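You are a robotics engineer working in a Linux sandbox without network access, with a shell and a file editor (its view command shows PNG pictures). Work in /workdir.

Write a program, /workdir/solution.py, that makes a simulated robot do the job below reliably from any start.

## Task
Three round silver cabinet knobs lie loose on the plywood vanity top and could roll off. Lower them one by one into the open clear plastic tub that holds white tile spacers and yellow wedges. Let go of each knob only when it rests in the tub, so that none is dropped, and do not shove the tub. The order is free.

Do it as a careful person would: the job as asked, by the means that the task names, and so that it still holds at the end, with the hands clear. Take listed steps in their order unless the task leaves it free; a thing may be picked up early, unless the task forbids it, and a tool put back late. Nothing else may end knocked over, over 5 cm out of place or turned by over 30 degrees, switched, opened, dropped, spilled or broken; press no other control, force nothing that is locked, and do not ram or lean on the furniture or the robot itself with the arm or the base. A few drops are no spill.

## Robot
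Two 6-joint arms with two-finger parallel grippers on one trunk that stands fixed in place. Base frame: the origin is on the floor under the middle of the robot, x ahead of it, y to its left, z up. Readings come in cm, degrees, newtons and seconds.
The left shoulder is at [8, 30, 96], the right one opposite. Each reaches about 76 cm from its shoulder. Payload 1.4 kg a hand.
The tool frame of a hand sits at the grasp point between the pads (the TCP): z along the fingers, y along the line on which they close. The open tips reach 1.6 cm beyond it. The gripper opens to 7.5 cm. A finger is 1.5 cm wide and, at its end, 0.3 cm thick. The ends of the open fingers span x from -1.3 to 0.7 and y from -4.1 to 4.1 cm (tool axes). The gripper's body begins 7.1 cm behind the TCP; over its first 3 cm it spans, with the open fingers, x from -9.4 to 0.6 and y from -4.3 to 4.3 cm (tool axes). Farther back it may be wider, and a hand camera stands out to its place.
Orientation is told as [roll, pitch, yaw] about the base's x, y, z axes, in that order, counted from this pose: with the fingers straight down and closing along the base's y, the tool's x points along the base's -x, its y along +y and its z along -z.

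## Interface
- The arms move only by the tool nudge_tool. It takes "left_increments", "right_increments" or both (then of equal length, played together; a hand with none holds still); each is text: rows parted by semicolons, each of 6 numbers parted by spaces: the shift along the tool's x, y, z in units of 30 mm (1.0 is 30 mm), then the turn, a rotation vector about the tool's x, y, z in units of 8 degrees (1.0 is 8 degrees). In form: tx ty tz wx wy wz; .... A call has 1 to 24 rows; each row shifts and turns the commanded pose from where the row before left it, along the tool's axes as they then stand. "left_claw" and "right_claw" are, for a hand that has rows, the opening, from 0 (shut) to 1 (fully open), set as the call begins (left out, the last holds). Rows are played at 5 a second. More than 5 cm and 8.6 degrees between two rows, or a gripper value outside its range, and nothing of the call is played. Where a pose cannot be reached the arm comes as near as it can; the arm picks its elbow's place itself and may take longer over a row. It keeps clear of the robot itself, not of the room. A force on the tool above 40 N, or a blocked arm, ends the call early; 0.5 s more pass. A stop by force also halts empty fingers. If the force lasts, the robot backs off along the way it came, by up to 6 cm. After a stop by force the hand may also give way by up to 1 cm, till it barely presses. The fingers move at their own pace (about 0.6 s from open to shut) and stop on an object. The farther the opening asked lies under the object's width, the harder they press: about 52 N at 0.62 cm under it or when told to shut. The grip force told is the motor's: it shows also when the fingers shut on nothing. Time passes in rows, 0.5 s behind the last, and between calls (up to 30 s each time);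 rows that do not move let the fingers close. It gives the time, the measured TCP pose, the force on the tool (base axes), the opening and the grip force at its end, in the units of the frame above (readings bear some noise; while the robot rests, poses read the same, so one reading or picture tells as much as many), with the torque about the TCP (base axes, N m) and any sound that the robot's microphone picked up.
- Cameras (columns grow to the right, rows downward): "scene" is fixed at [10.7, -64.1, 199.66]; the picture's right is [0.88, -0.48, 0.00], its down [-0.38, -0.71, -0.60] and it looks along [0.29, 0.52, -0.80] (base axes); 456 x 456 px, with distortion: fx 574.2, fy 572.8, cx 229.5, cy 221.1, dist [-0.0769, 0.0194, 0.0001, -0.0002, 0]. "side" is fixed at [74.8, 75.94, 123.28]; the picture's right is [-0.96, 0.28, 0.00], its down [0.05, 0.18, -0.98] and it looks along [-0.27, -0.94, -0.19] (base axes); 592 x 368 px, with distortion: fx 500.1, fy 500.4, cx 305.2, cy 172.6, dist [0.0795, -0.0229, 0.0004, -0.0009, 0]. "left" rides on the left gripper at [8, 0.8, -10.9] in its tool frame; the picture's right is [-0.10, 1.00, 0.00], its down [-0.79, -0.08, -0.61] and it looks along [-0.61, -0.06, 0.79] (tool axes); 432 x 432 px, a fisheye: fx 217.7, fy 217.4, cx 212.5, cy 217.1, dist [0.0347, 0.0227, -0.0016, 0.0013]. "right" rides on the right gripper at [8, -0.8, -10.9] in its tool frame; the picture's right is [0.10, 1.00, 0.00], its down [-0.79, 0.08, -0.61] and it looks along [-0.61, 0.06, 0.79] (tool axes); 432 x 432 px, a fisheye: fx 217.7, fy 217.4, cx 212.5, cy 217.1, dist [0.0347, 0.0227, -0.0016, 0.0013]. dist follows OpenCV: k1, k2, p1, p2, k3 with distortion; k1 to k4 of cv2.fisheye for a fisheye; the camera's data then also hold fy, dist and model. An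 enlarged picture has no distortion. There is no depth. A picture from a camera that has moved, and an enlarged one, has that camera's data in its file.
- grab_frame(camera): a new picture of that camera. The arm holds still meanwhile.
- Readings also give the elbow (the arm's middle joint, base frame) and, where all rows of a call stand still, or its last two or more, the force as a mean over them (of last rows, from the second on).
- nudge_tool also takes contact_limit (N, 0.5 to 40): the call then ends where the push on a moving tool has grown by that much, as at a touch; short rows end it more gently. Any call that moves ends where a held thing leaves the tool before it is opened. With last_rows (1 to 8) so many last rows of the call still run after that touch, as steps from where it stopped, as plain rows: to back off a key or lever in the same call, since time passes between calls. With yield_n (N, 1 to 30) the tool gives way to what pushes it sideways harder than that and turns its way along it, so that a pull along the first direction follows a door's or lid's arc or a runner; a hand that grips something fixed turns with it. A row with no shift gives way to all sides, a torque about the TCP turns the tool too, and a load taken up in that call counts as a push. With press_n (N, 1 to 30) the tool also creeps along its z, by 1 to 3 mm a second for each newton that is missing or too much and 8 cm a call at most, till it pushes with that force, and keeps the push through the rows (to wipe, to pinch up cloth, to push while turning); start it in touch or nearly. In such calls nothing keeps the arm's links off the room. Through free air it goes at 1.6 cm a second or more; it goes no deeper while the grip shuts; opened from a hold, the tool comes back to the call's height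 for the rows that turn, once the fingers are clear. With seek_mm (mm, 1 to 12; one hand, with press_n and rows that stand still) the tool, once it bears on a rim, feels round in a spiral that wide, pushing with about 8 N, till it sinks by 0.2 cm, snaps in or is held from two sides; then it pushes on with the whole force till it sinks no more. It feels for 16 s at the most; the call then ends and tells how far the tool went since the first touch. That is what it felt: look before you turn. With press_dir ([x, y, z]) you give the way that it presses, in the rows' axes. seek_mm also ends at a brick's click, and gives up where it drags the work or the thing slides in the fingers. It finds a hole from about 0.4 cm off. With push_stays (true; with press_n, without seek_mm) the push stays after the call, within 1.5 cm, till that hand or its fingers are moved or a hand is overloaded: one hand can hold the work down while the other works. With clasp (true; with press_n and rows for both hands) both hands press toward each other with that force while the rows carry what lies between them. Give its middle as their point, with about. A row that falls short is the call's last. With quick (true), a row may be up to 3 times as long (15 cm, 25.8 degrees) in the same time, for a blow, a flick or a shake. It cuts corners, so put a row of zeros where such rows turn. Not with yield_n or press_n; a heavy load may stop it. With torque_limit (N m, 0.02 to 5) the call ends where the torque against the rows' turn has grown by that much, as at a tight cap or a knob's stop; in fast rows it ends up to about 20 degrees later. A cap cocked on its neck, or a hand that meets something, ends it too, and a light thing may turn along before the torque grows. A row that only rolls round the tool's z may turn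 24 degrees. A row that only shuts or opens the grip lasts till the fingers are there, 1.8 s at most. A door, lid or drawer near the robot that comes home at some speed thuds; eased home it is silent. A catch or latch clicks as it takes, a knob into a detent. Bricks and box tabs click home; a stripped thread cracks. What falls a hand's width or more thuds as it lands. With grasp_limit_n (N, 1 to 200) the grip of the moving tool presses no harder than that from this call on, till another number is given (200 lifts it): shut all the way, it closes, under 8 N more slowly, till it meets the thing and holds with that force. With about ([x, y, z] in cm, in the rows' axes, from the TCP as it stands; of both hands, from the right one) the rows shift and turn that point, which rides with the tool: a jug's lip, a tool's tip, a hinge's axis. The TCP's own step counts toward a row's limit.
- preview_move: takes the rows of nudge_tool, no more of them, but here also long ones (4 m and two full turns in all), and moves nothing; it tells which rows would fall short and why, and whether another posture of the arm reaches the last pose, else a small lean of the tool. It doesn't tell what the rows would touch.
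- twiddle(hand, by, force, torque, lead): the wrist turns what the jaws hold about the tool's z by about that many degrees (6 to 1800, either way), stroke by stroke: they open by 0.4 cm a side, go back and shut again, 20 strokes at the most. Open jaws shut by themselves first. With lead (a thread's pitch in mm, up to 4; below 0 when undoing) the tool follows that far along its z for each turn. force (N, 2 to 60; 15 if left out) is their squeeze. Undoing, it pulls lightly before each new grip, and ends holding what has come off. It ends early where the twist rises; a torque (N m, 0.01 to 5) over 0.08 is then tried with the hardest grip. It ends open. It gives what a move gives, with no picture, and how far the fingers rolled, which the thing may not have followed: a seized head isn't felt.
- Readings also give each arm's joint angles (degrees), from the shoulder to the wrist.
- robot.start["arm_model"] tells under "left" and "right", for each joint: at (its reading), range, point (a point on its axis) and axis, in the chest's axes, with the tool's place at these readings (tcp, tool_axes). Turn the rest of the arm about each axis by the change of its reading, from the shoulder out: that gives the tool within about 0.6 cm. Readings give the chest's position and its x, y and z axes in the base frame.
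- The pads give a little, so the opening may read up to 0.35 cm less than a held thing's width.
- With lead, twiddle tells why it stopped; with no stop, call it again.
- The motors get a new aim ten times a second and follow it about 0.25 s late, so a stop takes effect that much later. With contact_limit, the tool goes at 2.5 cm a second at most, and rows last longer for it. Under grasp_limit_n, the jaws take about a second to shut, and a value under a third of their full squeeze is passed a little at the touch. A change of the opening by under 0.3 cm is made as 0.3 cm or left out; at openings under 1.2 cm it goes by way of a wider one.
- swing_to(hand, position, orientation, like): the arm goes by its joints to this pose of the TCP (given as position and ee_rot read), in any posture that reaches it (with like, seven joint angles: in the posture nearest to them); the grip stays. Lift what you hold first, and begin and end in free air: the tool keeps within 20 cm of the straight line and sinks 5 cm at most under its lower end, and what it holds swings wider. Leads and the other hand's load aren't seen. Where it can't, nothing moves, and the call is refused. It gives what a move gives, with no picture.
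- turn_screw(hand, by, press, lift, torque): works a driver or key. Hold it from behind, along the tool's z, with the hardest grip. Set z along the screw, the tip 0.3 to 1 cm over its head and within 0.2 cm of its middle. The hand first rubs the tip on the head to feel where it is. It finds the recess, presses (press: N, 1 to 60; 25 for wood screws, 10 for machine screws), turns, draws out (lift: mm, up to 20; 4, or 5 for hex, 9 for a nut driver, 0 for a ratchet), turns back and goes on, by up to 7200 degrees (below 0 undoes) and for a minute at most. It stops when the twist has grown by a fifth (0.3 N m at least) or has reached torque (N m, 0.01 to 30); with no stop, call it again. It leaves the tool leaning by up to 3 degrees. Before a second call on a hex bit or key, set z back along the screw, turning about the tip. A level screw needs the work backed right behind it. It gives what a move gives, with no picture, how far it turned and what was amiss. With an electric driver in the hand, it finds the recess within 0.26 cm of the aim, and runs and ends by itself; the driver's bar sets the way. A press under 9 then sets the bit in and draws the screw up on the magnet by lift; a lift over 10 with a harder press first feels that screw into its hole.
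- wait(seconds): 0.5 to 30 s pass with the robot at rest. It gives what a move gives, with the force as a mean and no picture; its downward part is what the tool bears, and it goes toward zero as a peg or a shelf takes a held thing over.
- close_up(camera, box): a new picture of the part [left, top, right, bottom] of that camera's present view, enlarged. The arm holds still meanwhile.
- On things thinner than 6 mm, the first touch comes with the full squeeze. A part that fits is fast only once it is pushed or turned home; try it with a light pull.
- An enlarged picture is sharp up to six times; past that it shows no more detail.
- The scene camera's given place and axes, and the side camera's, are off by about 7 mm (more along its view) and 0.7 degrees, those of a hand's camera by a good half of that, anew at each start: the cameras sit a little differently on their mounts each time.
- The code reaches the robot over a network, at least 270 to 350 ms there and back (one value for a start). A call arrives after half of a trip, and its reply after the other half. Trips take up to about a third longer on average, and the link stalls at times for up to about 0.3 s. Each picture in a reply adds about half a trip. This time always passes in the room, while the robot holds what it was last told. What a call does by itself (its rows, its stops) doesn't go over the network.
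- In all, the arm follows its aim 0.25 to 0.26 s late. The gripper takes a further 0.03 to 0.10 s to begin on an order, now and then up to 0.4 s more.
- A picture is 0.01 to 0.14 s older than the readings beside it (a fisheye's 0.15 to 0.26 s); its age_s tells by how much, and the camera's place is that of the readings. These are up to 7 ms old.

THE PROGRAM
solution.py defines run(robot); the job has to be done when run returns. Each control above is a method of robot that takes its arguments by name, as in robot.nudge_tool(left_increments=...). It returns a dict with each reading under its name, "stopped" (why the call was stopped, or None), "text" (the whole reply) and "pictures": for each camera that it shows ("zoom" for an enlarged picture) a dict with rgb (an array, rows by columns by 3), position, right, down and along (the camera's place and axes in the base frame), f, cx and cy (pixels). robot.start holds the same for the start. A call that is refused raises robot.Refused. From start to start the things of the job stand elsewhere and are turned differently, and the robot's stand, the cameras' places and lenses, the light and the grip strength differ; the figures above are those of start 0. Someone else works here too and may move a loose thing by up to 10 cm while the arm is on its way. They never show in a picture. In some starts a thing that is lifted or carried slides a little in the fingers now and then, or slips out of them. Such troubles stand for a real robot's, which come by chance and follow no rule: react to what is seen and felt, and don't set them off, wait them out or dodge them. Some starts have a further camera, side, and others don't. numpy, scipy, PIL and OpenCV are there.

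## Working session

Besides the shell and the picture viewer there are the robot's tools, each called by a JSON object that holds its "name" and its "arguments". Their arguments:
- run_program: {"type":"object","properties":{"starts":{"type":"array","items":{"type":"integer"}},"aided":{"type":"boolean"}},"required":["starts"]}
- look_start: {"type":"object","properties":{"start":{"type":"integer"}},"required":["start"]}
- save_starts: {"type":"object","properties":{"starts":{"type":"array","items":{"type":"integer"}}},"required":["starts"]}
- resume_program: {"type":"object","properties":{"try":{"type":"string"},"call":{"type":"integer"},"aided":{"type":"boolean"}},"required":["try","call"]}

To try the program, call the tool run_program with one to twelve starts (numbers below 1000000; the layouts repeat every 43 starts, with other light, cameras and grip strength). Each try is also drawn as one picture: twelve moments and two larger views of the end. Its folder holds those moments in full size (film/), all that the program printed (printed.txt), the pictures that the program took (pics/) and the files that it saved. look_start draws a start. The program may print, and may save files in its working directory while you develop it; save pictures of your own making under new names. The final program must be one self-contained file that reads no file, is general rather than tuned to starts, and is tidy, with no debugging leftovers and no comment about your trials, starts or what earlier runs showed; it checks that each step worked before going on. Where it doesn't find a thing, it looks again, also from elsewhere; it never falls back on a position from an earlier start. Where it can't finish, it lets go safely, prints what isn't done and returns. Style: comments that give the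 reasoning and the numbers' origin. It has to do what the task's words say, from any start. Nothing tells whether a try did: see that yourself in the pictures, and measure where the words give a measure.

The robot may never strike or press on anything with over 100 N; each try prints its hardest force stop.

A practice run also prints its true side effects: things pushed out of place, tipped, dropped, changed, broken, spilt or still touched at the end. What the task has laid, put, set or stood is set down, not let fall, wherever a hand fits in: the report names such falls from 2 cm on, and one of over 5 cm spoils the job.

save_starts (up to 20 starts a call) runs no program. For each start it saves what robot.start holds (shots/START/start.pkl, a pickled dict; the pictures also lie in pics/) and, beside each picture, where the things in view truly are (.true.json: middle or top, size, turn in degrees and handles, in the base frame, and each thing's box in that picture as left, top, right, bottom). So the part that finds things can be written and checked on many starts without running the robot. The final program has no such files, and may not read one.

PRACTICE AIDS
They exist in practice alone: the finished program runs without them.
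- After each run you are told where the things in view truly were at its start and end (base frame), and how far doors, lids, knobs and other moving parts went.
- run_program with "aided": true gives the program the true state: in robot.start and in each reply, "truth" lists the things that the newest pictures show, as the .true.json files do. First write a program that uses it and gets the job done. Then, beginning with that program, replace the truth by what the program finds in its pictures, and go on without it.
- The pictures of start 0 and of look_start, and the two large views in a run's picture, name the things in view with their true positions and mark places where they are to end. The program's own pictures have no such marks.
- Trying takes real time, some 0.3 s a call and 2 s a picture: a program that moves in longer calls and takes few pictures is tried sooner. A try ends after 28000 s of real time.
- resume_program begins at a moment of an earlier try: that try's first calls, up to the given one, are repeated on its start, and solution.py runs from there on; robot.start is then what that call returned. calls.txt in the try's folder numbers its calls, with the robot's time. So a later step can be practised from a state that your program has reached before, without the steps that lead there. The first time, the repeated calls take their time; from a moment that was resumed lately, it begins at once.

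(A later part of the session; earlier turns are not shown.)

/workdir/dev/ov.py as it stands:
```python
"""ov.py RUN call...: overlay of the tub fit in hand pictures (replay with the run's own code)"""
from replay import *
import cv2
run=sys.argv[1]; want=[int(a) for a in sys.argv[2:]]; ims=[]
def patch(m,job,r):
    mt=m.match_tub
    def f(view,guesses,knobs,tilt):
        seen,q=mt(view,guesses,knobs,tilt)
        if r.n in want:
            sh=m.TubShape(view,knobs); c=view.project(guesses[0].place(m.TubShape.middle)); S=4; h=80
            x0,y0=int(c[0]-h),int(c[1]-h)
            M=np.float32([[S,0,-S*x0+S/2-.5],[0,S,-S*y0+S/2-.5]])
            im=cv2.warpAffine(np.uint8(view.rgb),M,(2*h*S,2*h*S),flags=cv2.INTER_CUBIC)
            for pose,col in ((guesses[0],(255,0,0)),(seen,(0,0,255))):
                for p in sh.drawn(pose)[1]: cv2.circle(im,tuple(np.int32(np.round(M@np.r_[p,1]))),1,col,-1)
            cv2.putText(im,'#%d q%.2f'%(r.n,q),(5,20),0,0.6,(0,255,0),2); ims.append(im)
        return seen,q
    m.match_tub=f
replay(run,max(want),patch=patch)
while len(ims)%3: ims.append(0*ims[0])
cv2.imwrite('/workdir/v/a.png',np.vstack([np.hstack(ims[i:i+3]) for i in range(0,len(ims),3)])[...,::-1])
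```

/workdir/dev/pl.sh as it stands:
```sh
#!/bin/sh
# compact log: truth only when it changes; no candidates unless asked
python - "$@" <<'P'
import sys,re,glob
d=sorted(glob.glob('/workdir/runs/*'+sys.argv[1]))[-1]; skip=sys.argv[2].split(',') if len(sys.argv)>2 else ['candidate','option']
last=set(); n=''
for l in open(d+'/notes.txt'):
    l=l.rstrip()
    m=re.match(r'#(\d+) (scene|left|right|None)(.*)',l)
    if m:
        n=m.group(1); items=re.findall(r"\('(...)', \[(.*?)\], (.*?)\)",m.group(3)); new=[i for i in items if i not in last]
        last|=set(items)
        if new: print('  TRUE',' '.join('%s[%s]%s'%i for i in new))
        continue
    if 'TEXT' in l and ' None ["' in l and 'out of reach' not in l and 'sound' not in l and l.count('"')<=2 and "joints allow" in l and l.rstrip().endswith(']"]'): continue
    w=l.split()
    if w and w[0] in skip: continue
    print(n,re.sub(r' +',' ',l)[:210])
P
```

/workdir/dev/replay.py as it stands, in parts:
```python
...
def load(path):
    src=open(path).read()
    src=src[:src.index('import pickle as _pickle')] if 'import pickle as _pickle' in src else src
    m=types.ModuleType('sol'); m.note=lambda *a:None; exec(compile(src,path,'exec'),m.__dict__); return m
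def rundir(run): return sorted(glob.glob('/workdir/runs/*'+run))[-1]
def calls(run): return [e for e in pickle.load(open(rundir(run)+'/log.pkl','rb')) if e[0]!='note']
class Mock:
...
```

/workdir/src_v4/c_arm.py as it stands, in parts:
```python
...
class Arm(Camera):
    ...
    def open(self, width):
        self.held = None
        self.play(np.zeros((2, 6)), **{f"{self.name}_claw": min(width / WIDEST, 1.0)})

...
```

View /workdir/v/a.png

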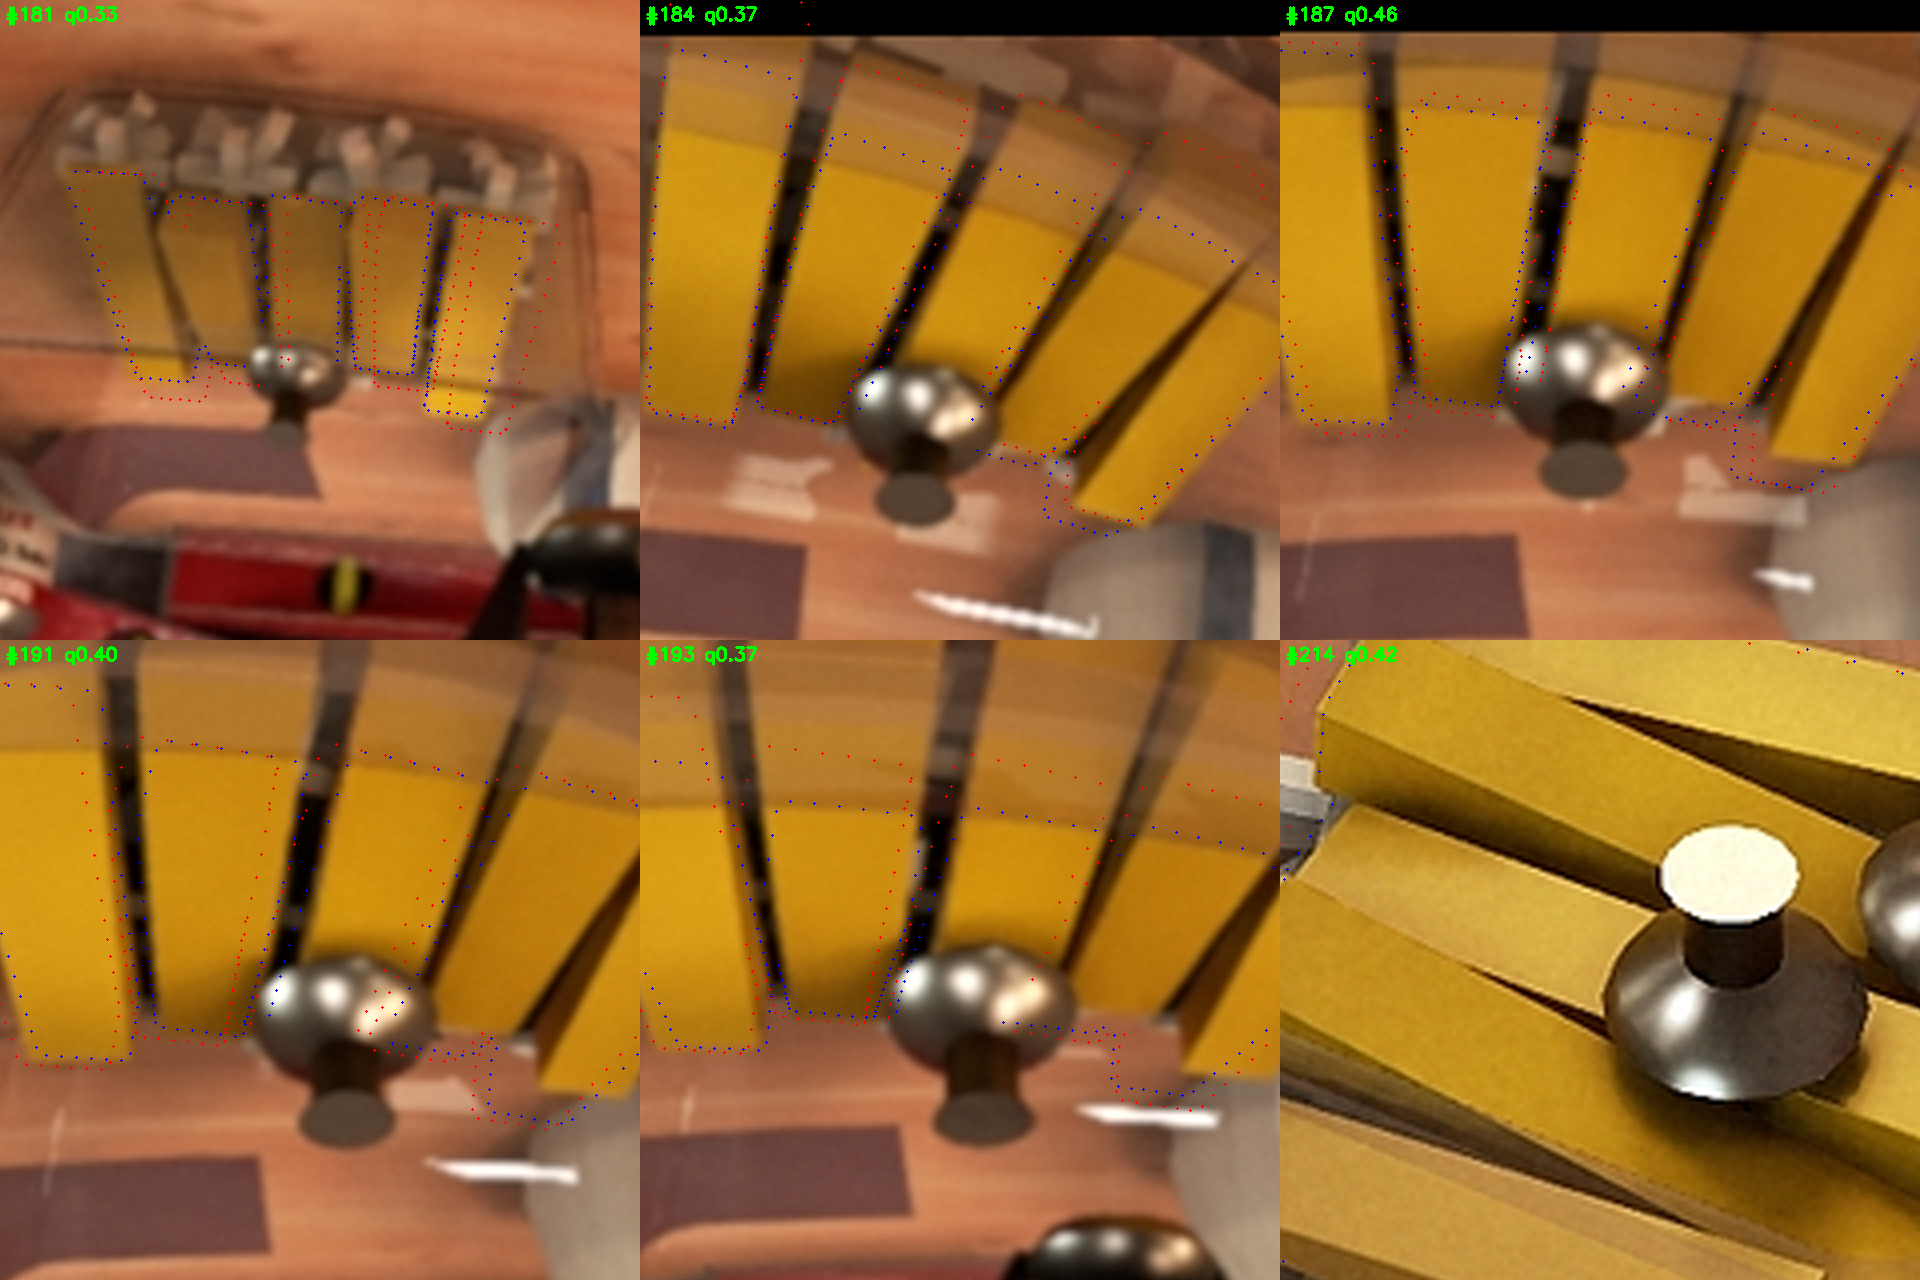

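```bash
cd /workdir; dev/pl.sh 032_start48 lower,option,stayed,candidate,look,stowed,box,ways | cut -c1-170 | grep -v " sight \(left\|right\)" | head -170; cat dev/td3.py
```

```text
  TRUE cab[41.7, 18.3, 90.8]0 cle[61.0, 1.3, 93.5]163.0 cab[47.6, -1.6, 90.8]0 cab[45.5, 24.5, 90.8]0
1  mount left True [-0.02 -0.48 0.3 ]
5  mount right True [0.53 0.36 0.32]
11  tub scene <[61.16 1.73 89.6 ] yaw164 ax[0. 0.]> 0.56
16  task <[45.63 24.83 89.6 ] yaw0 ax[0. 0.]> left None [-3. 2.4 3.26] 0 65.42
16  task <[47.77 -1.28 89.6 ] yaw-0 ax[ 0. -0.]> left None [-3. -2.4 2.98] 0 64.54
16  task <[41.85 18.61 89.6 ] yaw0 ax[0. 0.]> left None [ 0. -0. 2.93] 0 61.99
16  pick left <[45.56 24.84 89.6 ] h-7 t40.0> 2.50
16  pick left <[45.56 24.84 89.6 ] h-7 t40.0> 2.50
16  via left <[46.09 24.77 95.6 ] h-7 t49.0>
19  learnt [-0.25 0.01 1.79] [ 2.61 -3.89 -2.92]
20  pick left <[45.7 24.71 89.6 ] h-8 t40.0> 2.50
34  rim [-0.31 0.15 -0.06] [-0.15 -0.13 0.16] [ 0.36 0.46 -0.99]
34  shut 2.90
34  shut 2.88
  TRUE cab[45.5, 24.6, 92.5]2
38  held [ 0.08 -0.04 -0.41] 0.52 0.45 2.88
38 >> Setback: the grip was too poor to carry the knob.
38  via left <[18. 50.79 96.1 ] h60 t5.0>
  TRUE cab[45.3, 24.7, 90.9]0
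53  tub scene <[61.16 1.73 89.6 ] yaw164 ax[0. 0.]> 0.57
58  task <[45.46 24.99 89.6 ] yaw0 ax[0. 0.]> left None [ 0. -0. 2.93] 1 61.99
58  task <[47.77 -1.28 89.6 ] yaw-0 ax[ 0. -0.]> left None [-3. 2.4 3.26] 0 65.42
58  task <[41.84 18.61 89.6 ] yaw0 ax[0. 0.]> left None [-3. -2.4 2.98] 0 64.54
58  pick left <[47.73 -1.26 89.6 ] h-22 t42.5> 2.39
58  pick left <[47.73 -1.26 89.6 ] h-22 t42.5> 2.39
58  via left <[48.05 -1.52 95.6 ] h-24 t49.0>
61  learnt [-0.6 -0.7 1.36] [ 3.21 -4.84 -3.78]
62  pick left <[47.72 -1.29 89.6 ] h-22 t42.5> 2.39
75  rim [-0.16 -0.16 -0.2 ] [0.1 0.13 0.15] [-0.25 0.04 -0.96]
75  shut 3.02
75  shut 3.00
  TRUE cab[47.5, -1.5, 92.6]2
80  held [-0.21 0.01 -0.14] 0.16 0.37 3.00
80  drop [ 0. -0. 2.93] <[61.14 1.73 92.76] h-17 t46.0> <[ 61.06 1.78 100.63] h-18 t53.4> 0.64
80  via left <[ 47.59 -1.25 100.63] h-22 t44.4>
80 #81 TEXT 107.3 stopped in row 4 (left hand): the held thing left the tool; the commanded pose is now the measured one ['stopped in row 4 (left hand): the held thing le
80 >> Setback: a knob slipped out of the fingers.
80  via left <[18. 50.79 96.1 ] h60 t5.0>
  TRUE cab[47.6, -1.5, 90.8]0
85  tub scene <[61.16 1.74 89.6 ] yaw164 ax[0. 0.]> 0.56
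90  task <[45.46 24.99 89.6 ] yaw0 ax[0. 0.]> left None [-3. 2.4 3.26] 1 65.42
90  task <[47.82 -1.15 89.6 ] yaw-0 ax[ 0. -0.]> left None [-3. -2.4 2.98] 1 64.54
90  task <[41.85 18.61 89.6 ] yaw0 ax[0. 0.]> left None [ 0. -0. 2.93] 0 61.99
90  pick left <[41.78 18.63 89.6 ] h-18 t40.0> 2.50
90  pick left <[41.78 18.63 89.6 ] h-18 t40.0> 2.50
90  via left <[42.32 18.46 95.6 ] h-18 t49.6>
93  learnt [-0.32 -0.23 1.57] [ 2.89 -5. -3.51]
94  pick left <[41.8 18.63 89.6 ] h-18 t40.0> 2.50
105  rim [-0.08 0.12 -0.25] [ 0.14 -0.16 0.16] [-1.08 0.36 -0.93]
114  rim [-0.16 -0.09 -0.19] [0.09 0.06 0.15] [-0.17 0.16 -0.48]
114  shut 3.08
114  shut 3.02
  TRUE cab[41.6, 18.4, 92.6]3
118  held [-0.2 0.01 -0.17] 0.25 0.45 3.02
118  drop [ 0. -0. 2.93] <[61.19 1.72 92.8 ] h-17 t46.0> <[ 61.11 1.76 100.67] h-18 t53.4> 0.66
118  via left <[ 47.58 14.32 100.67] h-18 t53.4>
118  via left <[ 53.51 4.28 100.67] h-18 t53.4>
  TRUE cab[52.5, 4.0, 102.0]13
121  held [-0.15 0.01 -0.24] 0.11 0.33 3.02
122  tub sight <[61.69 1.25 88.96] yaw158 ax[ 0.7 -2.2]> 0.41 <[61.16 1.73 89.6 ] yaw164 ax[0. 0.]> <[ 53.18 4.44 100.75] h-19 t53.4> 1.50
122  learnt [-0.96 0.61 1.79] [ 3.11 -5.87 -4.03]
122  drop [-0.75 -0. 2.87] <[62.01 1.36 92.84] h-27 t50.5> <[ 61.92 1.41 100.77] h-27 t58.0> 0.41
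122  via left <[ 61.92 1.41 100.77] h-27 t58.0>
  TRUE cab[61.0, -0.1, 102.3]17
  TRUE cab[61.0, 0.0, 102.1]16
126  tub sight <[61.56 2.57 89.69] yaw159 ax[-0. -0.]> 0.43 <[61.16 1.73 89.6 ] yaw158 ax[0. 0.]> <[ 61.51 1.25 101.33] h-27 t58.1> 1.02
126  learnt [-1.36 -0.23 1.7 ] [ 3.11 -5.87 -4.05]
126  drop [-0.75 -0. 2.87] <[62.01 1.37 92.84] h-27 t50.5> <[ 61.92 1.42 100.77] h-27 t58.0> 0.40
  TRUE cab[61.8, 1.0, 98.6]13
129  tub sight <[60.99 1.68 89.74] yaw158 ax[0.4 0.6]> 0.50 <[61.16 1.73 89.6 ] yaw159 ax[0. 0.]> <[61.94 1.35 97.87] h-27 t54.9> 0.00
129  learnt [-1.23 -0.25 1.57] [ 2.75 -5.9 -3.59]
  TRUE cab[61.8, 1.0, 96.9]11
131  tub sight <[61.12 1.72 89.64] yaw158 ax[0.3 0.3]> 0.45 <[61.16 1.73 89.6 ] yaw158 ax[0. 0.]> <[61.98 1.34 96. ] h-27 t53.2> 0.00
131  learnt [-1.21 -0.27 1.52] [ 2.54 -5.96 -3.34]
132  held [-0.16 0.01 -0.24] 0.38 0.31 3.02
  TRUE cab[62.6, 0.6, 93.4]7
147  via left <[18. 50.79 96.1 ] h60 t5.0>
152  tub scene <[61.2 1.71 89.6 ] yaw164 ax[0. 0.]> 0.42
154  task <[45.46 24.99 89.6 ] yaw0 ax[0. 0.]> left None [-3.75 -3.2 3.25] 1 65.52
154  task <[47.82 -1.17 89.6 ] yaw0 ax[0. 0.]> left None [-3.75 3.2 3.26] 1 66.08
154  pick left <[47.79 -1.15 89.6 ] h-22 t42.5> 2.39
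154  pick left <[47.79 -1.15 89.6 ] h-22 t42.5> 2.39
154  via left <[48.1 -1.41 95.6 ] h-24 t49.0>
157  learnt [-0.69 -0.69 1.41] [ 3. -5.02 -3.82]
158  pick left <[47.65 -1.11 89.6 ] h-22 t42.5> 2.39
170  rim [-0.31 0. -0.06] [-0.14 0.06 0.15] [ 0.21 0.03 -0.62]
170  shut 2.85
170  shut 2.83
  TRUE cab[47.7, -1.6, 92.6]3
175  held [-0.27 0.01 -0.06] 1.54 0.35 2.83
175  drop [-1.5 -4. 3.13] <[64. 4.87 93.11] h-7 t52.0> <[ 63.89 4.92 100.78] h-9 t58.8> 0.07
175  via left <[ 48.89 2.88 100.78] h-9 t58.8>
175  via left <[ 55.98 6.14 100.78] h-9 t58.8>
  TRUE cab[55.5, 5.8, 102.6]17
179  held [-0.27 0.01 -0.04] 0.11 0.33 2.83
180  tub sight <[61.16 1.38 88.58] yaw158 ax[ 1.5 -2.5]> 0.43 <[61.16 1.73 89.6 ] yaw158 ax[0. 0.]> <[ 55.93 5.93 101.04] h-9 t58.7> 1.50
180  learnt [-0.94 0.1 1.89] [ 3.92 -5.83 -5.26]
180  drop [-3.75 -3.2 3.25] <[65.88 3.29 93.41] h-7 t61.0> <[ 65.76 3.35 100.95] h-8 t67.4> 0.01
180  via left <[ 65.76 3.35 100.95] h-8 t67.4>
  TRUE cab[65.0, 2.7, 101.5]23
183  tub sight <[61.38 2.66 89.55] yaw157 ax[-0.4 -0.8]> 0.21 <[61.16 1.73 89.6 ] yaw158 ax[0. 0.]> <[ 65.73 3.48 100.71] h-8 t66.6> 1.07
183  drop [-3.75 -3.2 3.25] <[65.88 3.29 93.41] h-7 t61.0> <[ 65.76 3.35 100.95] h-8 t67.4> 0.01
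  TRUE cab[65.3, 2.5, 99.3]22
186  tub sight <[61.38 2.63 89.64] yaw157 ax[-0.5 -0.3]> 0.43 <[61.16 1.73 89.6 ] yaw158 ax[0. 0.]> <[65.95 3.3 98.53] h-8 t65.1> 1.07
186  learnt [-1.1 -0.76 1.82] [ 4.05 -5.45 -5.49]
  TRUE cab[65.4, 3.2, 97.5]20
188  tub sight <[61.09 1.74 89.62] yaw158 ax[ 0.2 -0.3]> 0.39 <[61.16 1.73 89.6 ] yaw157 ax[0. 0.]> <[65.78 3.25 96.64] h-8 t63.5> 0.00
188  learnt [-1.06 -0.74 1.81] [ 4.15 -5.65 -5.69]
189  held [-0.26 0.02 -0.07] 0.15 0.26 2.83
  TRUE cab[62.7, -0.2, 93.4]7 cab[66.6, 4.0, 93.3]16
204  via left <[ 53.62 15.37 102.27] h-8 t67.1>
204  via left <[18. 50.79 96.1 ] h60 t5.0>
210  tub scene <[61.29 1.67 89.6 ] yaw164 ax[0. 0.]> 0.26
211  task <[45.46 24.99 89.6 ] yaw0 ax[0. 0.]> left None [-3.75 3.2 3.26] 1 66.07
211  pick left <[45.39 25. 89.6 ] h-7 t40.0> 2.50
211  pick left <[45.39 25. 89.6 ] h-7 t40.0> 2.50
211  via left <[45.92 24.93 95.6 ] h-7 t49.0>
214  learnt [-0.26 0.01 1.61] [ 2.93 -5.13 -4.38]
215  pick left <[45.38 25.02 89.6 ] h-7 t40.0> 2.50
229  rim [-0.31 0.01 -0.05] [-0.14 0.01 0.17] [ 0.51 0.35 -1.1 ]
229  shut 2.90
229  shut 2.85
  TRUE cab[45.3, 24.8, 92.4]2
233  held [ 0.05 -0.03 -0.39] 0.23 0.40 2.85
233 >> Setback: the grip was too poor to carry the knob.
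233  via left <[18. 50.79 96.1 ] h60 t5.0>
  TRUE cab[45.1, 24.9, 90.9]0
248  tub scene <[61.29 1.65 89.6 ] yaw164 ax[0. 0.]> 0.27
249  task <[45.21 25.23 89.6 ] yaw0 ax[0. 0.]> left None [-3.75 3.2 3.26] 2 66.07
249  pick left <[45.14 25.24 89.6 ] h-7 t40.0> 2.50
249  pick left <[45.14 25.24 89.6 ] h-7 t40.0> 2.50
249  via left <[45.68 25.17 95.6 ] h-7 t49.1>
  TRUE cab[50.0, 23.6, 90.9]0
252  learnt [-0.26 0.01 1.17] [ 2.46 -7.76 -4.16]
253  pick left <[49.07 23.69 89.6 ] h-8 t40.0> 2.50
253  via left <[49.55 23.62 95.6 ] h-8 t48.2>
255  pick left <[50.18 23.81 89.6 ] h-8 t40.0> 2.50
266  rim [-0.34 -0.07 -0.04] [-0.15 0.1 0.16] [ 0.13 -0. -0.76]
266  shut 2.98
266  shut 2.92
  TRUE cab[49.9, 23.6, 92.4]2
270  held [-0.25 -0. -0.1 ] 0.49 0.38 2.92
270  drop [-3.75 3.2 3.26] <[63.51 -2.7 93.38] h-37 t56.5> <[ 63.39 -2.64 100.92] h-37 t63.2> 0.14
270  via left <[ 51.07 12.19 102.92] h-37 t63.2>
270  via left <[ 56.96 2.13 100.92] h-37 t63.2>
  TRUE cab[55.7, 1.8, 102.6]23
275  held [-0.23 -0. -0.11] 0.31 0.37 2.90
276  tub sight <[61.32 2.03 89.6 ] yaw157 ax[ 2. -0.2]> 0.19 <[61.16 1.73 89.6 ] yaw158 ax[0. 0.]> <[ 56.85 2.07 101.25] h-37 t63.0> 1.50
277  drop [-3.75 3.2 3.26] <[63.52 -2.71 93.39] h-37 t56.5> <[ 63.4 -2.64 100.93] h-37 t63.2> 0.14
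277  via left <[ 63.4 -2.64 100.93] h-37 t63.2>
  TRUE cab[62.0, -2.8, 103.5]24
  TRUE cab[61.8, -2.7, 102.7]23
  TRUE cab[61.8, -2.7, 102.6]23
281  tub sight <[61.68 1.78 89.51] yaw158 ax[-0.2 0.8]> 0.20 <[61.16 1.73 89.6 ] yaw158 ax[0. 0.]> <[ 63.04 -2.48 101.35] h-37 t63.1> 1.50
281  drop [-3.75 3.2 3.26] <[63.52 -2.71 93.39] h-37 t56.5> <[ 63.4 -2.64 100.93] h-37 t63.2> 0.14
  TRUE cab[62.2, -3.0, 99.6]20
284  tub sight <[62.72 1.15 89.28] yaw155 ax[-0.3 -0.7]> 0.30 <[61.16 1.73 89.6 ] yaw158 ax[0. 0.]> <[63.42 -2.76 98.5 ] h-37 t60.3> 1.50
284  learnt [-1.78 0.68 1.72] [ 2.18 -5.3 -4. ]
  TRUE cab[63.8, -3.9, 98.8]22
286  tub sight <[61.91 1.48 88.98] yaw154 ax[-0.1 0.1]> 0.08 <[61.16 1.73 89.6 ] yaw155 ax[0. 0.]> <[63.47 -2.9 96.41] h-37 t59.8> 0.00
  TRUE cab[63.1, -3.5, 96.8]19
  TRUE cab[63.1, -3.5, 96.6]19
289  held [-0.21 -0.01 -0.13] 0.03 0.32 2.90
  TRUE cab[63.1, 0.4, 93.3]7 cab[66.6, 4.3, 93.0]20 cab[63.5, -3.8, 94.0]7
299  via left <[ 52.59 10.35 101.9 ] h-37 t63.9>
299  via left <[18. 50.79 96.1 ] h60 t5.0>
  TRUE cab[61.7, 0.9, 93.3]7 cle[59.2, 2.4, 93.5]157.0 cab[65.0, 4.7, 93.0]20 cab[61.6, -3.1, 94.0]7
305  tub scene <[59.91 2.98 89.6 ] yaw163 ax[0. 0.]> 0.23
306 >> 3 of 3 knobs were set down in the tub.
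"""touchdowns of runs with the creep criterion"""
import sys,re,glob,numpy as np
for run in sys.argv[1:]:
  for d in sorted(glob.glob('/workdir/runs/'+run+('_*' if '_' not in run else ''))):
    print(d.split('/')[-1]); cur=[]; drop=''; 
    def flush(tail=''):
        if cur:
            print('  ',drop,'|',' '.join('%.1f:%.2f'%(g,c) for z,g,c in cur[-5:]),'lz %.1f/%.1f'%(cur[-1][0],np.median([c[0] for c in cur])),tail)
        cur.clear()
    for l in open(d+'/notes.txt'):
        w=l.split()
        if w and w[0]=='drop':
            flush(); m=re.search(r'\[(.*?)\].*?(h-?\d+ t\d+)',l); drop='%s %s sc %s'%(np.array(m.group(1).split(),float)[:2],m.group(2),w[-1])
        if w and w[0]=='lower':
            g=re.findall(r'\[(.*?)\]',l); cur.append((float(g[1].split()[2]),float(w[-2]),float(w[-1])))
        if w and w[0]=='stowed':
            g=[np.array(x.split(),float) for x in re.findall(r'<\[(.*?)\]',l)]; flush('settle %s q %s'%((g[1]-g[0]).round(1),w[-1]))
        if w and w[0]=='>>' and 'of 3' not in l: flush(); print('    ',l.strip())
```

View /workdir/runs/032_start48/film.png

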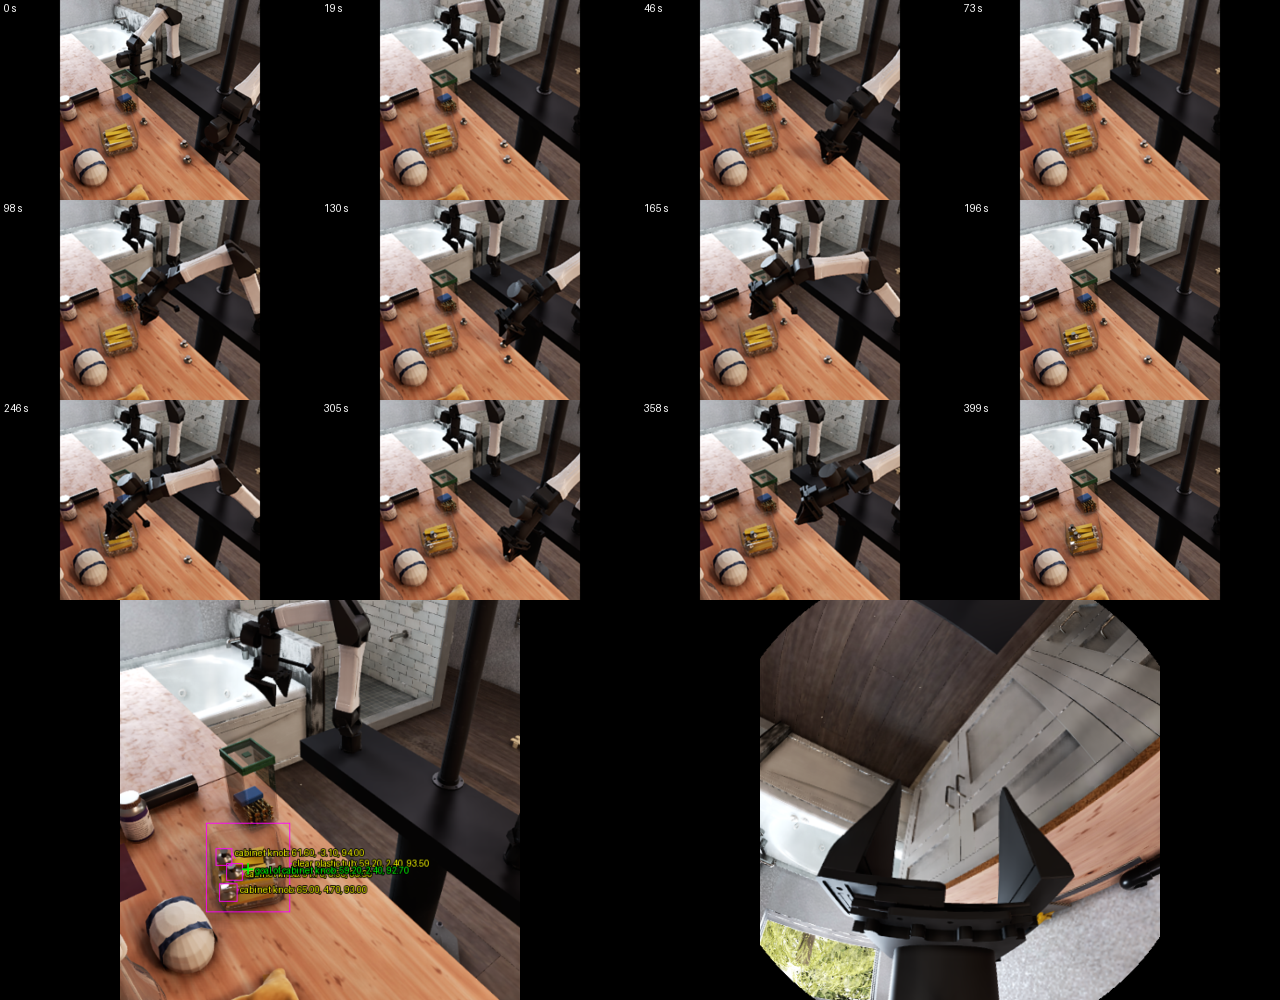

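```bash
cd /workdir/dev; cat a3.py; python a3.py 032_start48 284 303 | cut -c1-220; python ov.py 032_start48 122 180 183 276 281 284 >/dev/null
```

```text
from replay import *
run=sys.argv[1]; L=calls(run)
for a,b in zip(sys.argv[2::2],sys.argv[3::2]):
  for n in range(int(a),int(b)+1):
    e=L[n]; r=e[2]
    if e[0]=='nudge_tool':
        s='left' if 'left_increments' in e[1] else 'right'
        print(n,r['clock'],len(e[1][s+'_increments'].split(';')),r[s+'_position'],r[s+'_ee_rot'],'w',r[s+'_gripper_width'],'g',r[s+'_gripper_force'],r[s+'_force'],(r['stopped'] or '')[:40],[t['centre']+[t['tilt']] for t in r.get('truth',[]) if 'knob' in t['name']])
    else: print(n,e[0])
  print()
284 grab_frame
285 372.4 5 [64.54, -3.1, 96.23] [8.1, -54.3, -44.0] w 2.9 g 32.4 [6.8, -2.8, 1.8]  [[62.7, -0.2, 93.4, 7], [66.6, 4.0, 93.3, 16], [64.1, -4.1, 100.2, 24]]
286 grab_frame
287 close_up
288 close_up
289 close_up
290 375.4 2 [64.38, -3.09, 94.14] [7.3, -52.6, -43.6] w 2.9 g 33.2 [7.4, -5.2, -0.1]  [[62.7, -0.2, 93.4, 7], [66.6, 4.0, 93.3, 16], [63.2, -3.6, 95.0, 18]]
291 376.6 1 [64.44, -3.1, 94.02] [7.4, -52.6, -43.7] w 2.9 g 32.7 [-5.9, 3.3, -1.2]  [[62.7, -0.2, 93.4, 7], [66.6, 4.0, 93.3, 16], [63.1, -3.6, 94.8, 18]]
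292 377.8 1 [64.51, -3.1, 94.15] [7.5, -53.1, -43.8] w 2.9 g 32.3 [-9.0, 5.4, -2.4]  [[62.7, -0.2, 93.4, 7], [66.7, 4.5, 93.1, 9], [63.2, -3.6, 95.0, 18]]
293 379.0 1 [64.41, -3.0, 93.59] [7.2, -52.0, -43.5] w 2.9 g 32.2 [-6.9, 2.8, -1.7]  [[62.7, -0.2, 93.4, 7], [66.7, 4.5, 93.1, 9], [63.5, -3.8, 95.3, 19]]
294 380.0 1 [64.71, -3.18, 93.55] [7.5, -52.8, -43.8] w 2.9 g 32.4 [4.4, -2.6, 0.7]  [[62.7, -0.2, 93.4, 7], [66.7, 4.4, 93.0, 13], [63.4, -3.7, 94.3, 18]]
295 381.4 2 [64.71, -3.18, 93.48] [7.5, -53.0, -43.8] w 3.8 g 0.1 [-0.8, -0.6, -0.2]  [[63.1, 0.4, 93.3, 7], [66.6, 4.3, 93.0, 20], [63.5, -3.8, 94.0, 7]]
296 383.8 7 [64.53, -3.0, 99.76] [10.5, -58.4, -46.4] w 3.8 g 0.1 [10.8, -5.8, 1.9]  [[63.1, 0.4, 93.3, 7], [66.6, 4.3, 93.0, 20], [63.5, -3.8, 94.0, 7]]
297 close_up
298 close_up
299 close_up
300 388.9 6 [53.36, 9.77, 102.19] [11.3, -59.8, -47.0] w 3.8 g 0.0 [1.9, -2.3, -1.6]  [[61.7, 0.9, 93.3, 7], [65.0, 4.7, 93.0, 20], [61.6, -3.1, 94.0, 7]]
301 392.4 14 [36.87, 30.08, 99.62] [-10.4, -30.8, 13.9] w 3.8 g 0.0 [-1.4, -1.5, -1.0]  [[61.7, 0.9, 93.3, 7], [65.0, 4.7, 93.0, 20], [61.6, -3.1, 94.0, 7]]
302 396.0 14 [20.13, 50.47, 96.35] [2.1, -0.7, 55.9] w 3.8 g 0.1 [-1.7, -4.7, -1.7]  [[61.7, 0.9, 93.3, 7], [65.0, 4.7, 93.0, 20], [61.6, -3.1, 94.0, 7]]
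303 grab_frame
```

View /workdir/v/a.png

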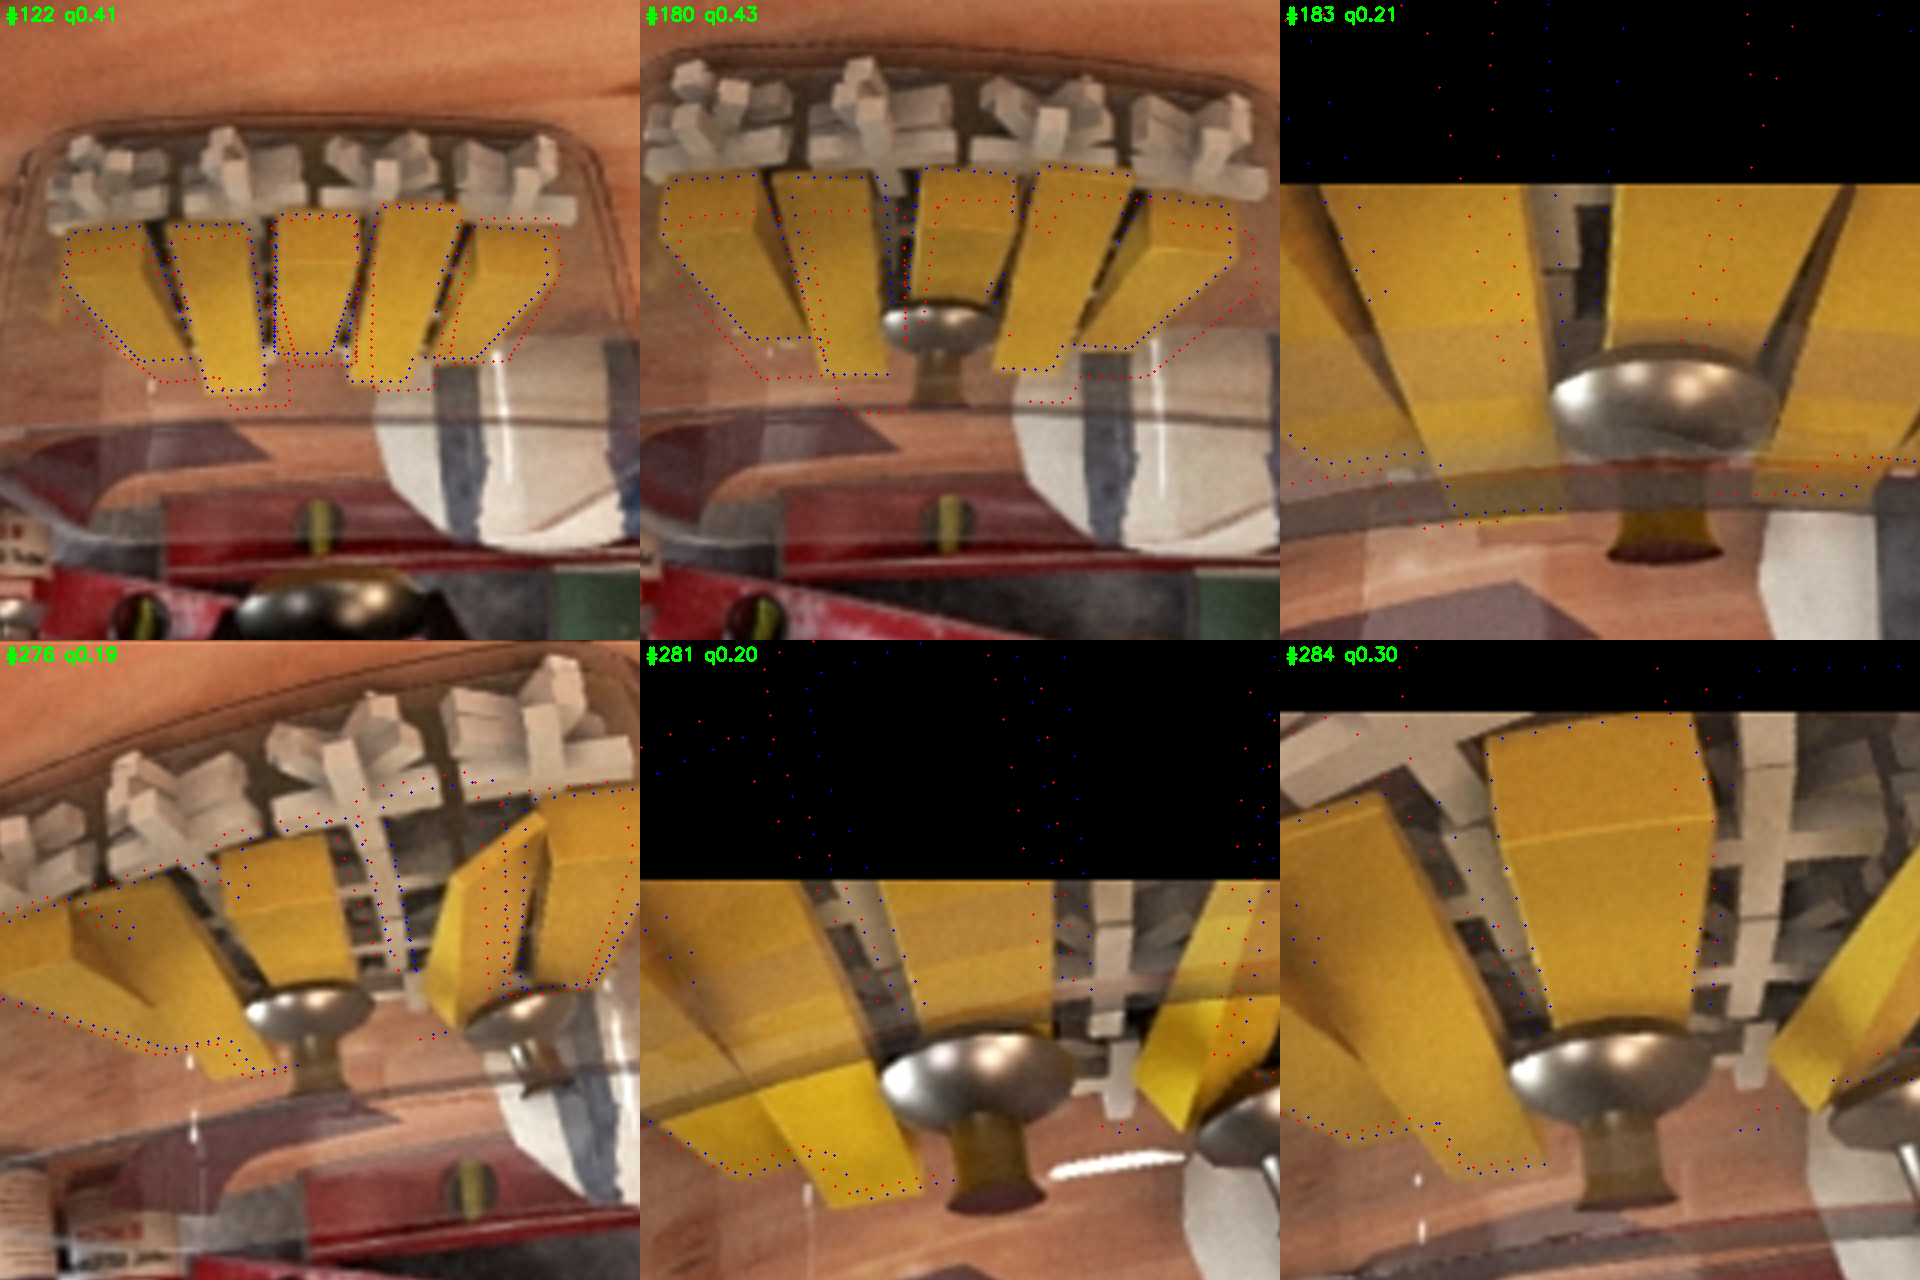

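```bash
cd /workdir/dev; python td3.py 032 | cut -c1-220; python a3.py 032_start48 186 205 | cut -c1-200; cat > fin.py <<'P'
"""fin.py ncols RUN...: the scene close-up of the tub after each stow"""
from replay import *
import cv2
ims=[]
for run in sys.argv[2:]:
  for d in sorted(glob.glob('/workdir/runs/'+run+('_*' if '_' not in run else ''))):
    L=pickle.load(open(d+'/log.pkl','rb')); idx=[i for i,e in enumerate(L) if e[0]=='note' and e[1]=='tub' and e[2][0]=='scene']
    i=idx[-1]; p=L[i-1][2]['pictures']['zoom']
    im=cv2.resize(np.ascontiguousarray(p['rgb']),(400,400)); cv2.putText(im,d.split('/')[-1],(5,20),0,0.6,(0,255,0),2); ims.append(im)
n=int(sys.argv[1])
while len(ims)%n: ims.append(0*ims[0])
cv2.imwrite('/workdir/v/a.png',np.vstack([np.hstack(ims[i:i+n]) for i in range(0,len(ims),n)])[...,::-1])
P
python fin.py 5 026 027 028 032
```

```text
032_start43
   [-3.   3.2] h7 t62 sc -0.11 | 0.1:-0.01 0.0:-0.00 0.0:0.02 -0.0:0.05 -0.0:0.18 lz -1.0/-0.5 settle [ 0.5 -0.5 -0.7] q 0.38
     >> Setback: the knob is not where it was.
   [-1.5  0.8] h-3 t52 sc 0.29 | 0.2:-0.02 0.2:-0.01 0.2:0.08 0.1:0.13 0.2:0.26 lz -0.9/-0.5 settle [-0.9  0.1 -0.3] q 0.49
   [2.25 0.8 ] h-13 t55 sc 0.16 | -0.1:0.03 -0.1:0.05 -0.1:0.08 -0.1:0.08 -0.2:0.28 lz -1.3/-0.5 settle [ 0.3  0.2 -1. ] q 0.44
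032_start48
    | 0.3:-0.02 0.2:0.02 0.0:0.00 -0.0:0.06 -0.1:0.20 lz -0.7/-0.3 
     >> Setback: the grip was too poor to carry the knob.
     >> Setback: a knob slipped out of the fingers.
   [-0.75 -0.  ] h-27 t50 sc 0.40 | 0.1:0.01 0.1:0.03 0.0:0.12 0.0:0.15 0.0:0.22 lz -0.9/-0.4 settle [ 0.4 -0.2 -0.5] q 0.47
   [-3.75 -3.2 ] h-7 t61 sc 0.01 | 0.2:-0.02 0.1:-0.01 0.1:0.15 0.0:0.14 0.0:0.24 lz -1.2/-0.7 settle [-0.4  0.1  2. ] q 0.21
   [-3.75 -3.2 ] h-7 t61 sc 0.01 | 0.4:-0.00 0.1:0.01 -0.0:-0.01 -0.0:0.06 -0.0:0.18 lz -0.7/-0.3 
     >> Setback: the grip was too poor to carry the knob.
   [-3.75  3.2 ] h-37 t56 sc 0.14 | 0.9:0.01 0.8:0.07 0.9:0.11 0.4:-0.01 0.3:0.34 lz 0.3/0.4 settle [-0.4  0.3 -0.6] q 0.50
032_start52
   [ 3. -4.] h-20 t61 sc -0.08 | -0.1:0.00 -0.1:0.08 -0.1:0.08 -0.0:0.11 -0.1:0.25 lz -0.5/-0.2 settle [-1.2  1.8  0.8] q 0.24
   [3.  0.8] h-10 t56 sc 0.56 | 0.6:0.03 0.4:0.04 0.1:0.00 -0.1:0.04 -0.2:0.24 lz -0.1/-0.1 settle [-2.   1.   1.5] q 0.29
   [ 0.75 -1.6 ] h5 t49 sc 0.50 | 0.6:0.02 -0.0:-0.07 -0.4:0.01 0.1:0.05 -0.4:0.23 lz -0.1/-0.1 settle [0.2 0.  0.1] q 0.47
032_start55
   [-1.5  1.6] h-68 t50 sc 1.16 | 0.9:-0.02 0.8:-0.00 0.8:0.03 0.8:0.19 0.8:0.38 lz -1.2/-0.6 
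     >> Setback: the knob did not come to rest on the wedges.
   [-3.  -2.4] h-48 t52 sc 1.29 | 1.2:0.00 1.0:0.06 1.1:0.15 1.1:0.24 1.1:0.35 lz -1.5/-0.4 
     >> Setback: the knob did not come to rest on the wedges.
   [ 0.75 -2.4 ] h22 t58 sc 0.71 | 0.7:0.19 0.7:0.09 0.6:0.12 0.7:0.16 0.6:0.27 lz -1.3/-0.4 settle [ 0.2  0.2 -0.7] q 0.56
     >> Setback: the knob is not where it was.
     >> Setback: a knob slipped out of the fingers.
   [-3.   2.4] h-78 t56 sc 1.18 | 0.2:0.02 0.1:0.02 -0.1:0.00 -0.1:0.07 -0.1:0.18 lz -0.8/-0.4 settle [ 0.3  0.6 -0.2] q 0.54
   [ 2.25 -0.  ] h30 t43 sc 0.85 | 0.2:-0.01 0.1:0.00 0.1:0.00 -0.0:0.14 0.1:0.16 lz -0.6/-0.1 settle [-0.2  0.2  0. ] q 0.63
032_start57
   [ 2.25 -0.  ] h-5 t43 sc 2.20 | 0.0:-0.00 0.1:0.03 -0.0:0.03 -0.0:0.06 0.0:0.22 lz -1.0/-0.2 settle [-0.1 -0.   0.1] q 0.60
     >> Setback: a knob slipped out of the fingers.
   [0.  3.2] h5 t49 sc -0.86 | 0.8:0.11 0.7:0.20 0.5:0.18 0.4:0.19 0.2:0.18 lz -0.4/-0.2 settle [ 1.3 -0.6 -0.8] q 0.50
     >> Setback: the knob is not where it was.
     >> Setback: the knob is not where it was.
     >> Setback: the right arm has no clear way.
     >> Setback: the right arm has no clear way.
     >> Not done: a knob is neither set down nor on the vanity. If it slipped, it may lie in the tub.
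032_start62
     >> Setback: the knob is not where it was.
   [-3.   2.4] h18 t61 sc 0.59 | -0.0:-0.01 -0.1:-0.00 -0.1:0.03 -0.1:0.14 -0.1:0.16 lz -1.1/-0.4 settle [-0.2 -0.1 -0.2] q 0.48
   [1.5 3.2] h-7 t62 sc -0.05 | -0.0:-0.00 -0.2:0.00 -0.3:0.02 -0.2:0.07 -0.2:0.19 lz -0.9/-0.5 settle [-0.4  0.1  0. ] q 0.48
   [ 0. -0.] h-7 t49 sc -0.12 | 1.7:0.00 1.0:0.11 0.4:0.03 0.6:0.14 0.1:0.16 lz -0.0/-0.2 settle [-0.5  0.2 -0.2] q 0.46
186 grab_frame
187 246.1 3 [65.93, 3.96, 96.24] [11.0, -57.7, -15.7] w 2.83 g 34.8 [3.2, -2.5, 1.1]  [[62.6, 0.6, 93.4, 7], [65.4, 3.2, 97.5, 20], [45.3, 24.7, 90.9, 0]]
188 grab_frame
189 close_up
190 248.4 3 [65.99, 3.96, 95.36] [11.4, -56.9, -16.0] w 2.83 g 34.2 [0.0, -1.2, 1.1]  [[62.6, 0.6, 93.4, 7], [65.5, 3.3, 96.6, 20], [45.3, 24.7, 90.9, 0]]
191 249.6 2 [65.96, 3.94, 94.58] [11.7, -56.2, -16.3] w 2.83 g 33.5 [-4.3, 1.7, 0.2]  [[62.6, 0.6, 93.4, 7], [65.5, 3.3, 95.8, 19], [45.3, 24.7, 90.9, 0]]
192 250.8 2 [65.94, 3.97, 94.12] [11.8, -55.8, -16.4] w 2.83 g 34.4 [-1.2, 1.1, 0.6]  [[62.6, 0.6, 93.4, 7], [65.5, 3.3, 95.3, 19], [45.3, 24.7, 90.9, 0]]
193 251.8 1 [65.88, 4.01, 93.59] [12.1, -55.3, -16.6] w 2.83 g 34.3 [-8.1, 3.3, -1.4]  [[62.6, 0.6, 93.4, 7], [65.4, 3.3, 94.8, 18], [45.3, 24.7, 90.9, 0]]
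194 252.8 1 [65.84, 4.02, 93.25] [12.2, -54.9, -16.7] w 2.83 g 33.9 [-12.1, 6.0, -1.4]  [[62.6, 0.6, 93.4, 7], [65.4, 3.3, 94.5, 18], [45.3, 24.7, 90.9, 0]]
195 253.8 1 [65.84, 4.03, 93.25] [12.2, -55.0, -16.7] w 2.83 g 34.5 [-1.9, 0.4, 0.4]  [[62.6, 0.6, 93.4, 7], [65.4, 3.3, 94.4, 18], [45.3, 24.7, 90.9, 0]]
196 254.8 1 [65.83, 4.04, 93.2] [12.2, -55.0, -16.7] w 2.83 g 34.3 [1.1, -2.1, 2.1]  [[62.6, 0.6, 93.4, 7], [65.4, 3.3, 94.4, 18], [45.3, 24.7, 90.9, 0]]
197 255.8 1 [65.97, 3.93, 93.14] [12.2, -55.0, -16.7] w 2.83 g 34.5 [1.1, -1.8, 1.2]  [[62.7, 0.6, 93.4, 7], [65.6, 3.3, 94.3, 18], [45.3, 24.7, 90.9, 0]]
198 256.8 1 [65.98, 3.95, 93.11] [12.2, -55.0, -16.7] w 2.83 g 33.9 [-0.8, 0.4, 1.5]  [[62.7, 0.6, 93.4, 7], [65.6, 3.3, 94.3, 18], [45.3, 24.7, 90.9, 0]]
199 257.8 1 [66.09, 3.97, 93.12] [12.2, -55.1, -16.7] w 2.83 g 34.6 [1.9, -2.8, 0.9]  [[62.7, 0.5, 93.4, 7], [65.6, 3.3, 94.3, 18], [45.3, 24.7, 90.9, 0]]
200 259.2 2 [66.07, 3.93, 93.11] [12.2, -55.2, -16.7] w 3.83 g 0.0 [-3.4, 1.5, 1.5]  [[62.7, -0.1, 93.4, 7], [66.6, 4.0, 93.4, 17], [45.3, 24.7, 90.9, 0]]
201 261.8 9 [65.86, 4.16, 98.78] [10.3, -60.2, -15.0] w 3.83 g 0.1 [5.3, -3.7, 0.3]  [[62.7, -0.2, 93.4, 7], [66.6, 4.0, 93.3, 16], [45.3, 24.7, 90.9, 0]]
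202 262.9 2 [65.83, 4.22, 99.84] [9.9, -61.2, -14.7] w 3.83 g 0.1 [8.5, -4.7, 0.7]  [[62.7, -0.2, 93.4, 7], [66.6, 4.0, 93.3, 16], [45.3, 24.7, 90.9, 0]]
203 close_up
204 close_up
205 267.2 6 [53.45, 15.82, 102.89] [9.4, -62.3, -14.1] w 3.83 g 0.1 [5.1, -2.4, 2.1]  [[62.7, -0.2, 93.4, 7], [66.6, 4.0, 93.3, 16], [45.3, 24.7, 90.9, 0]]
```

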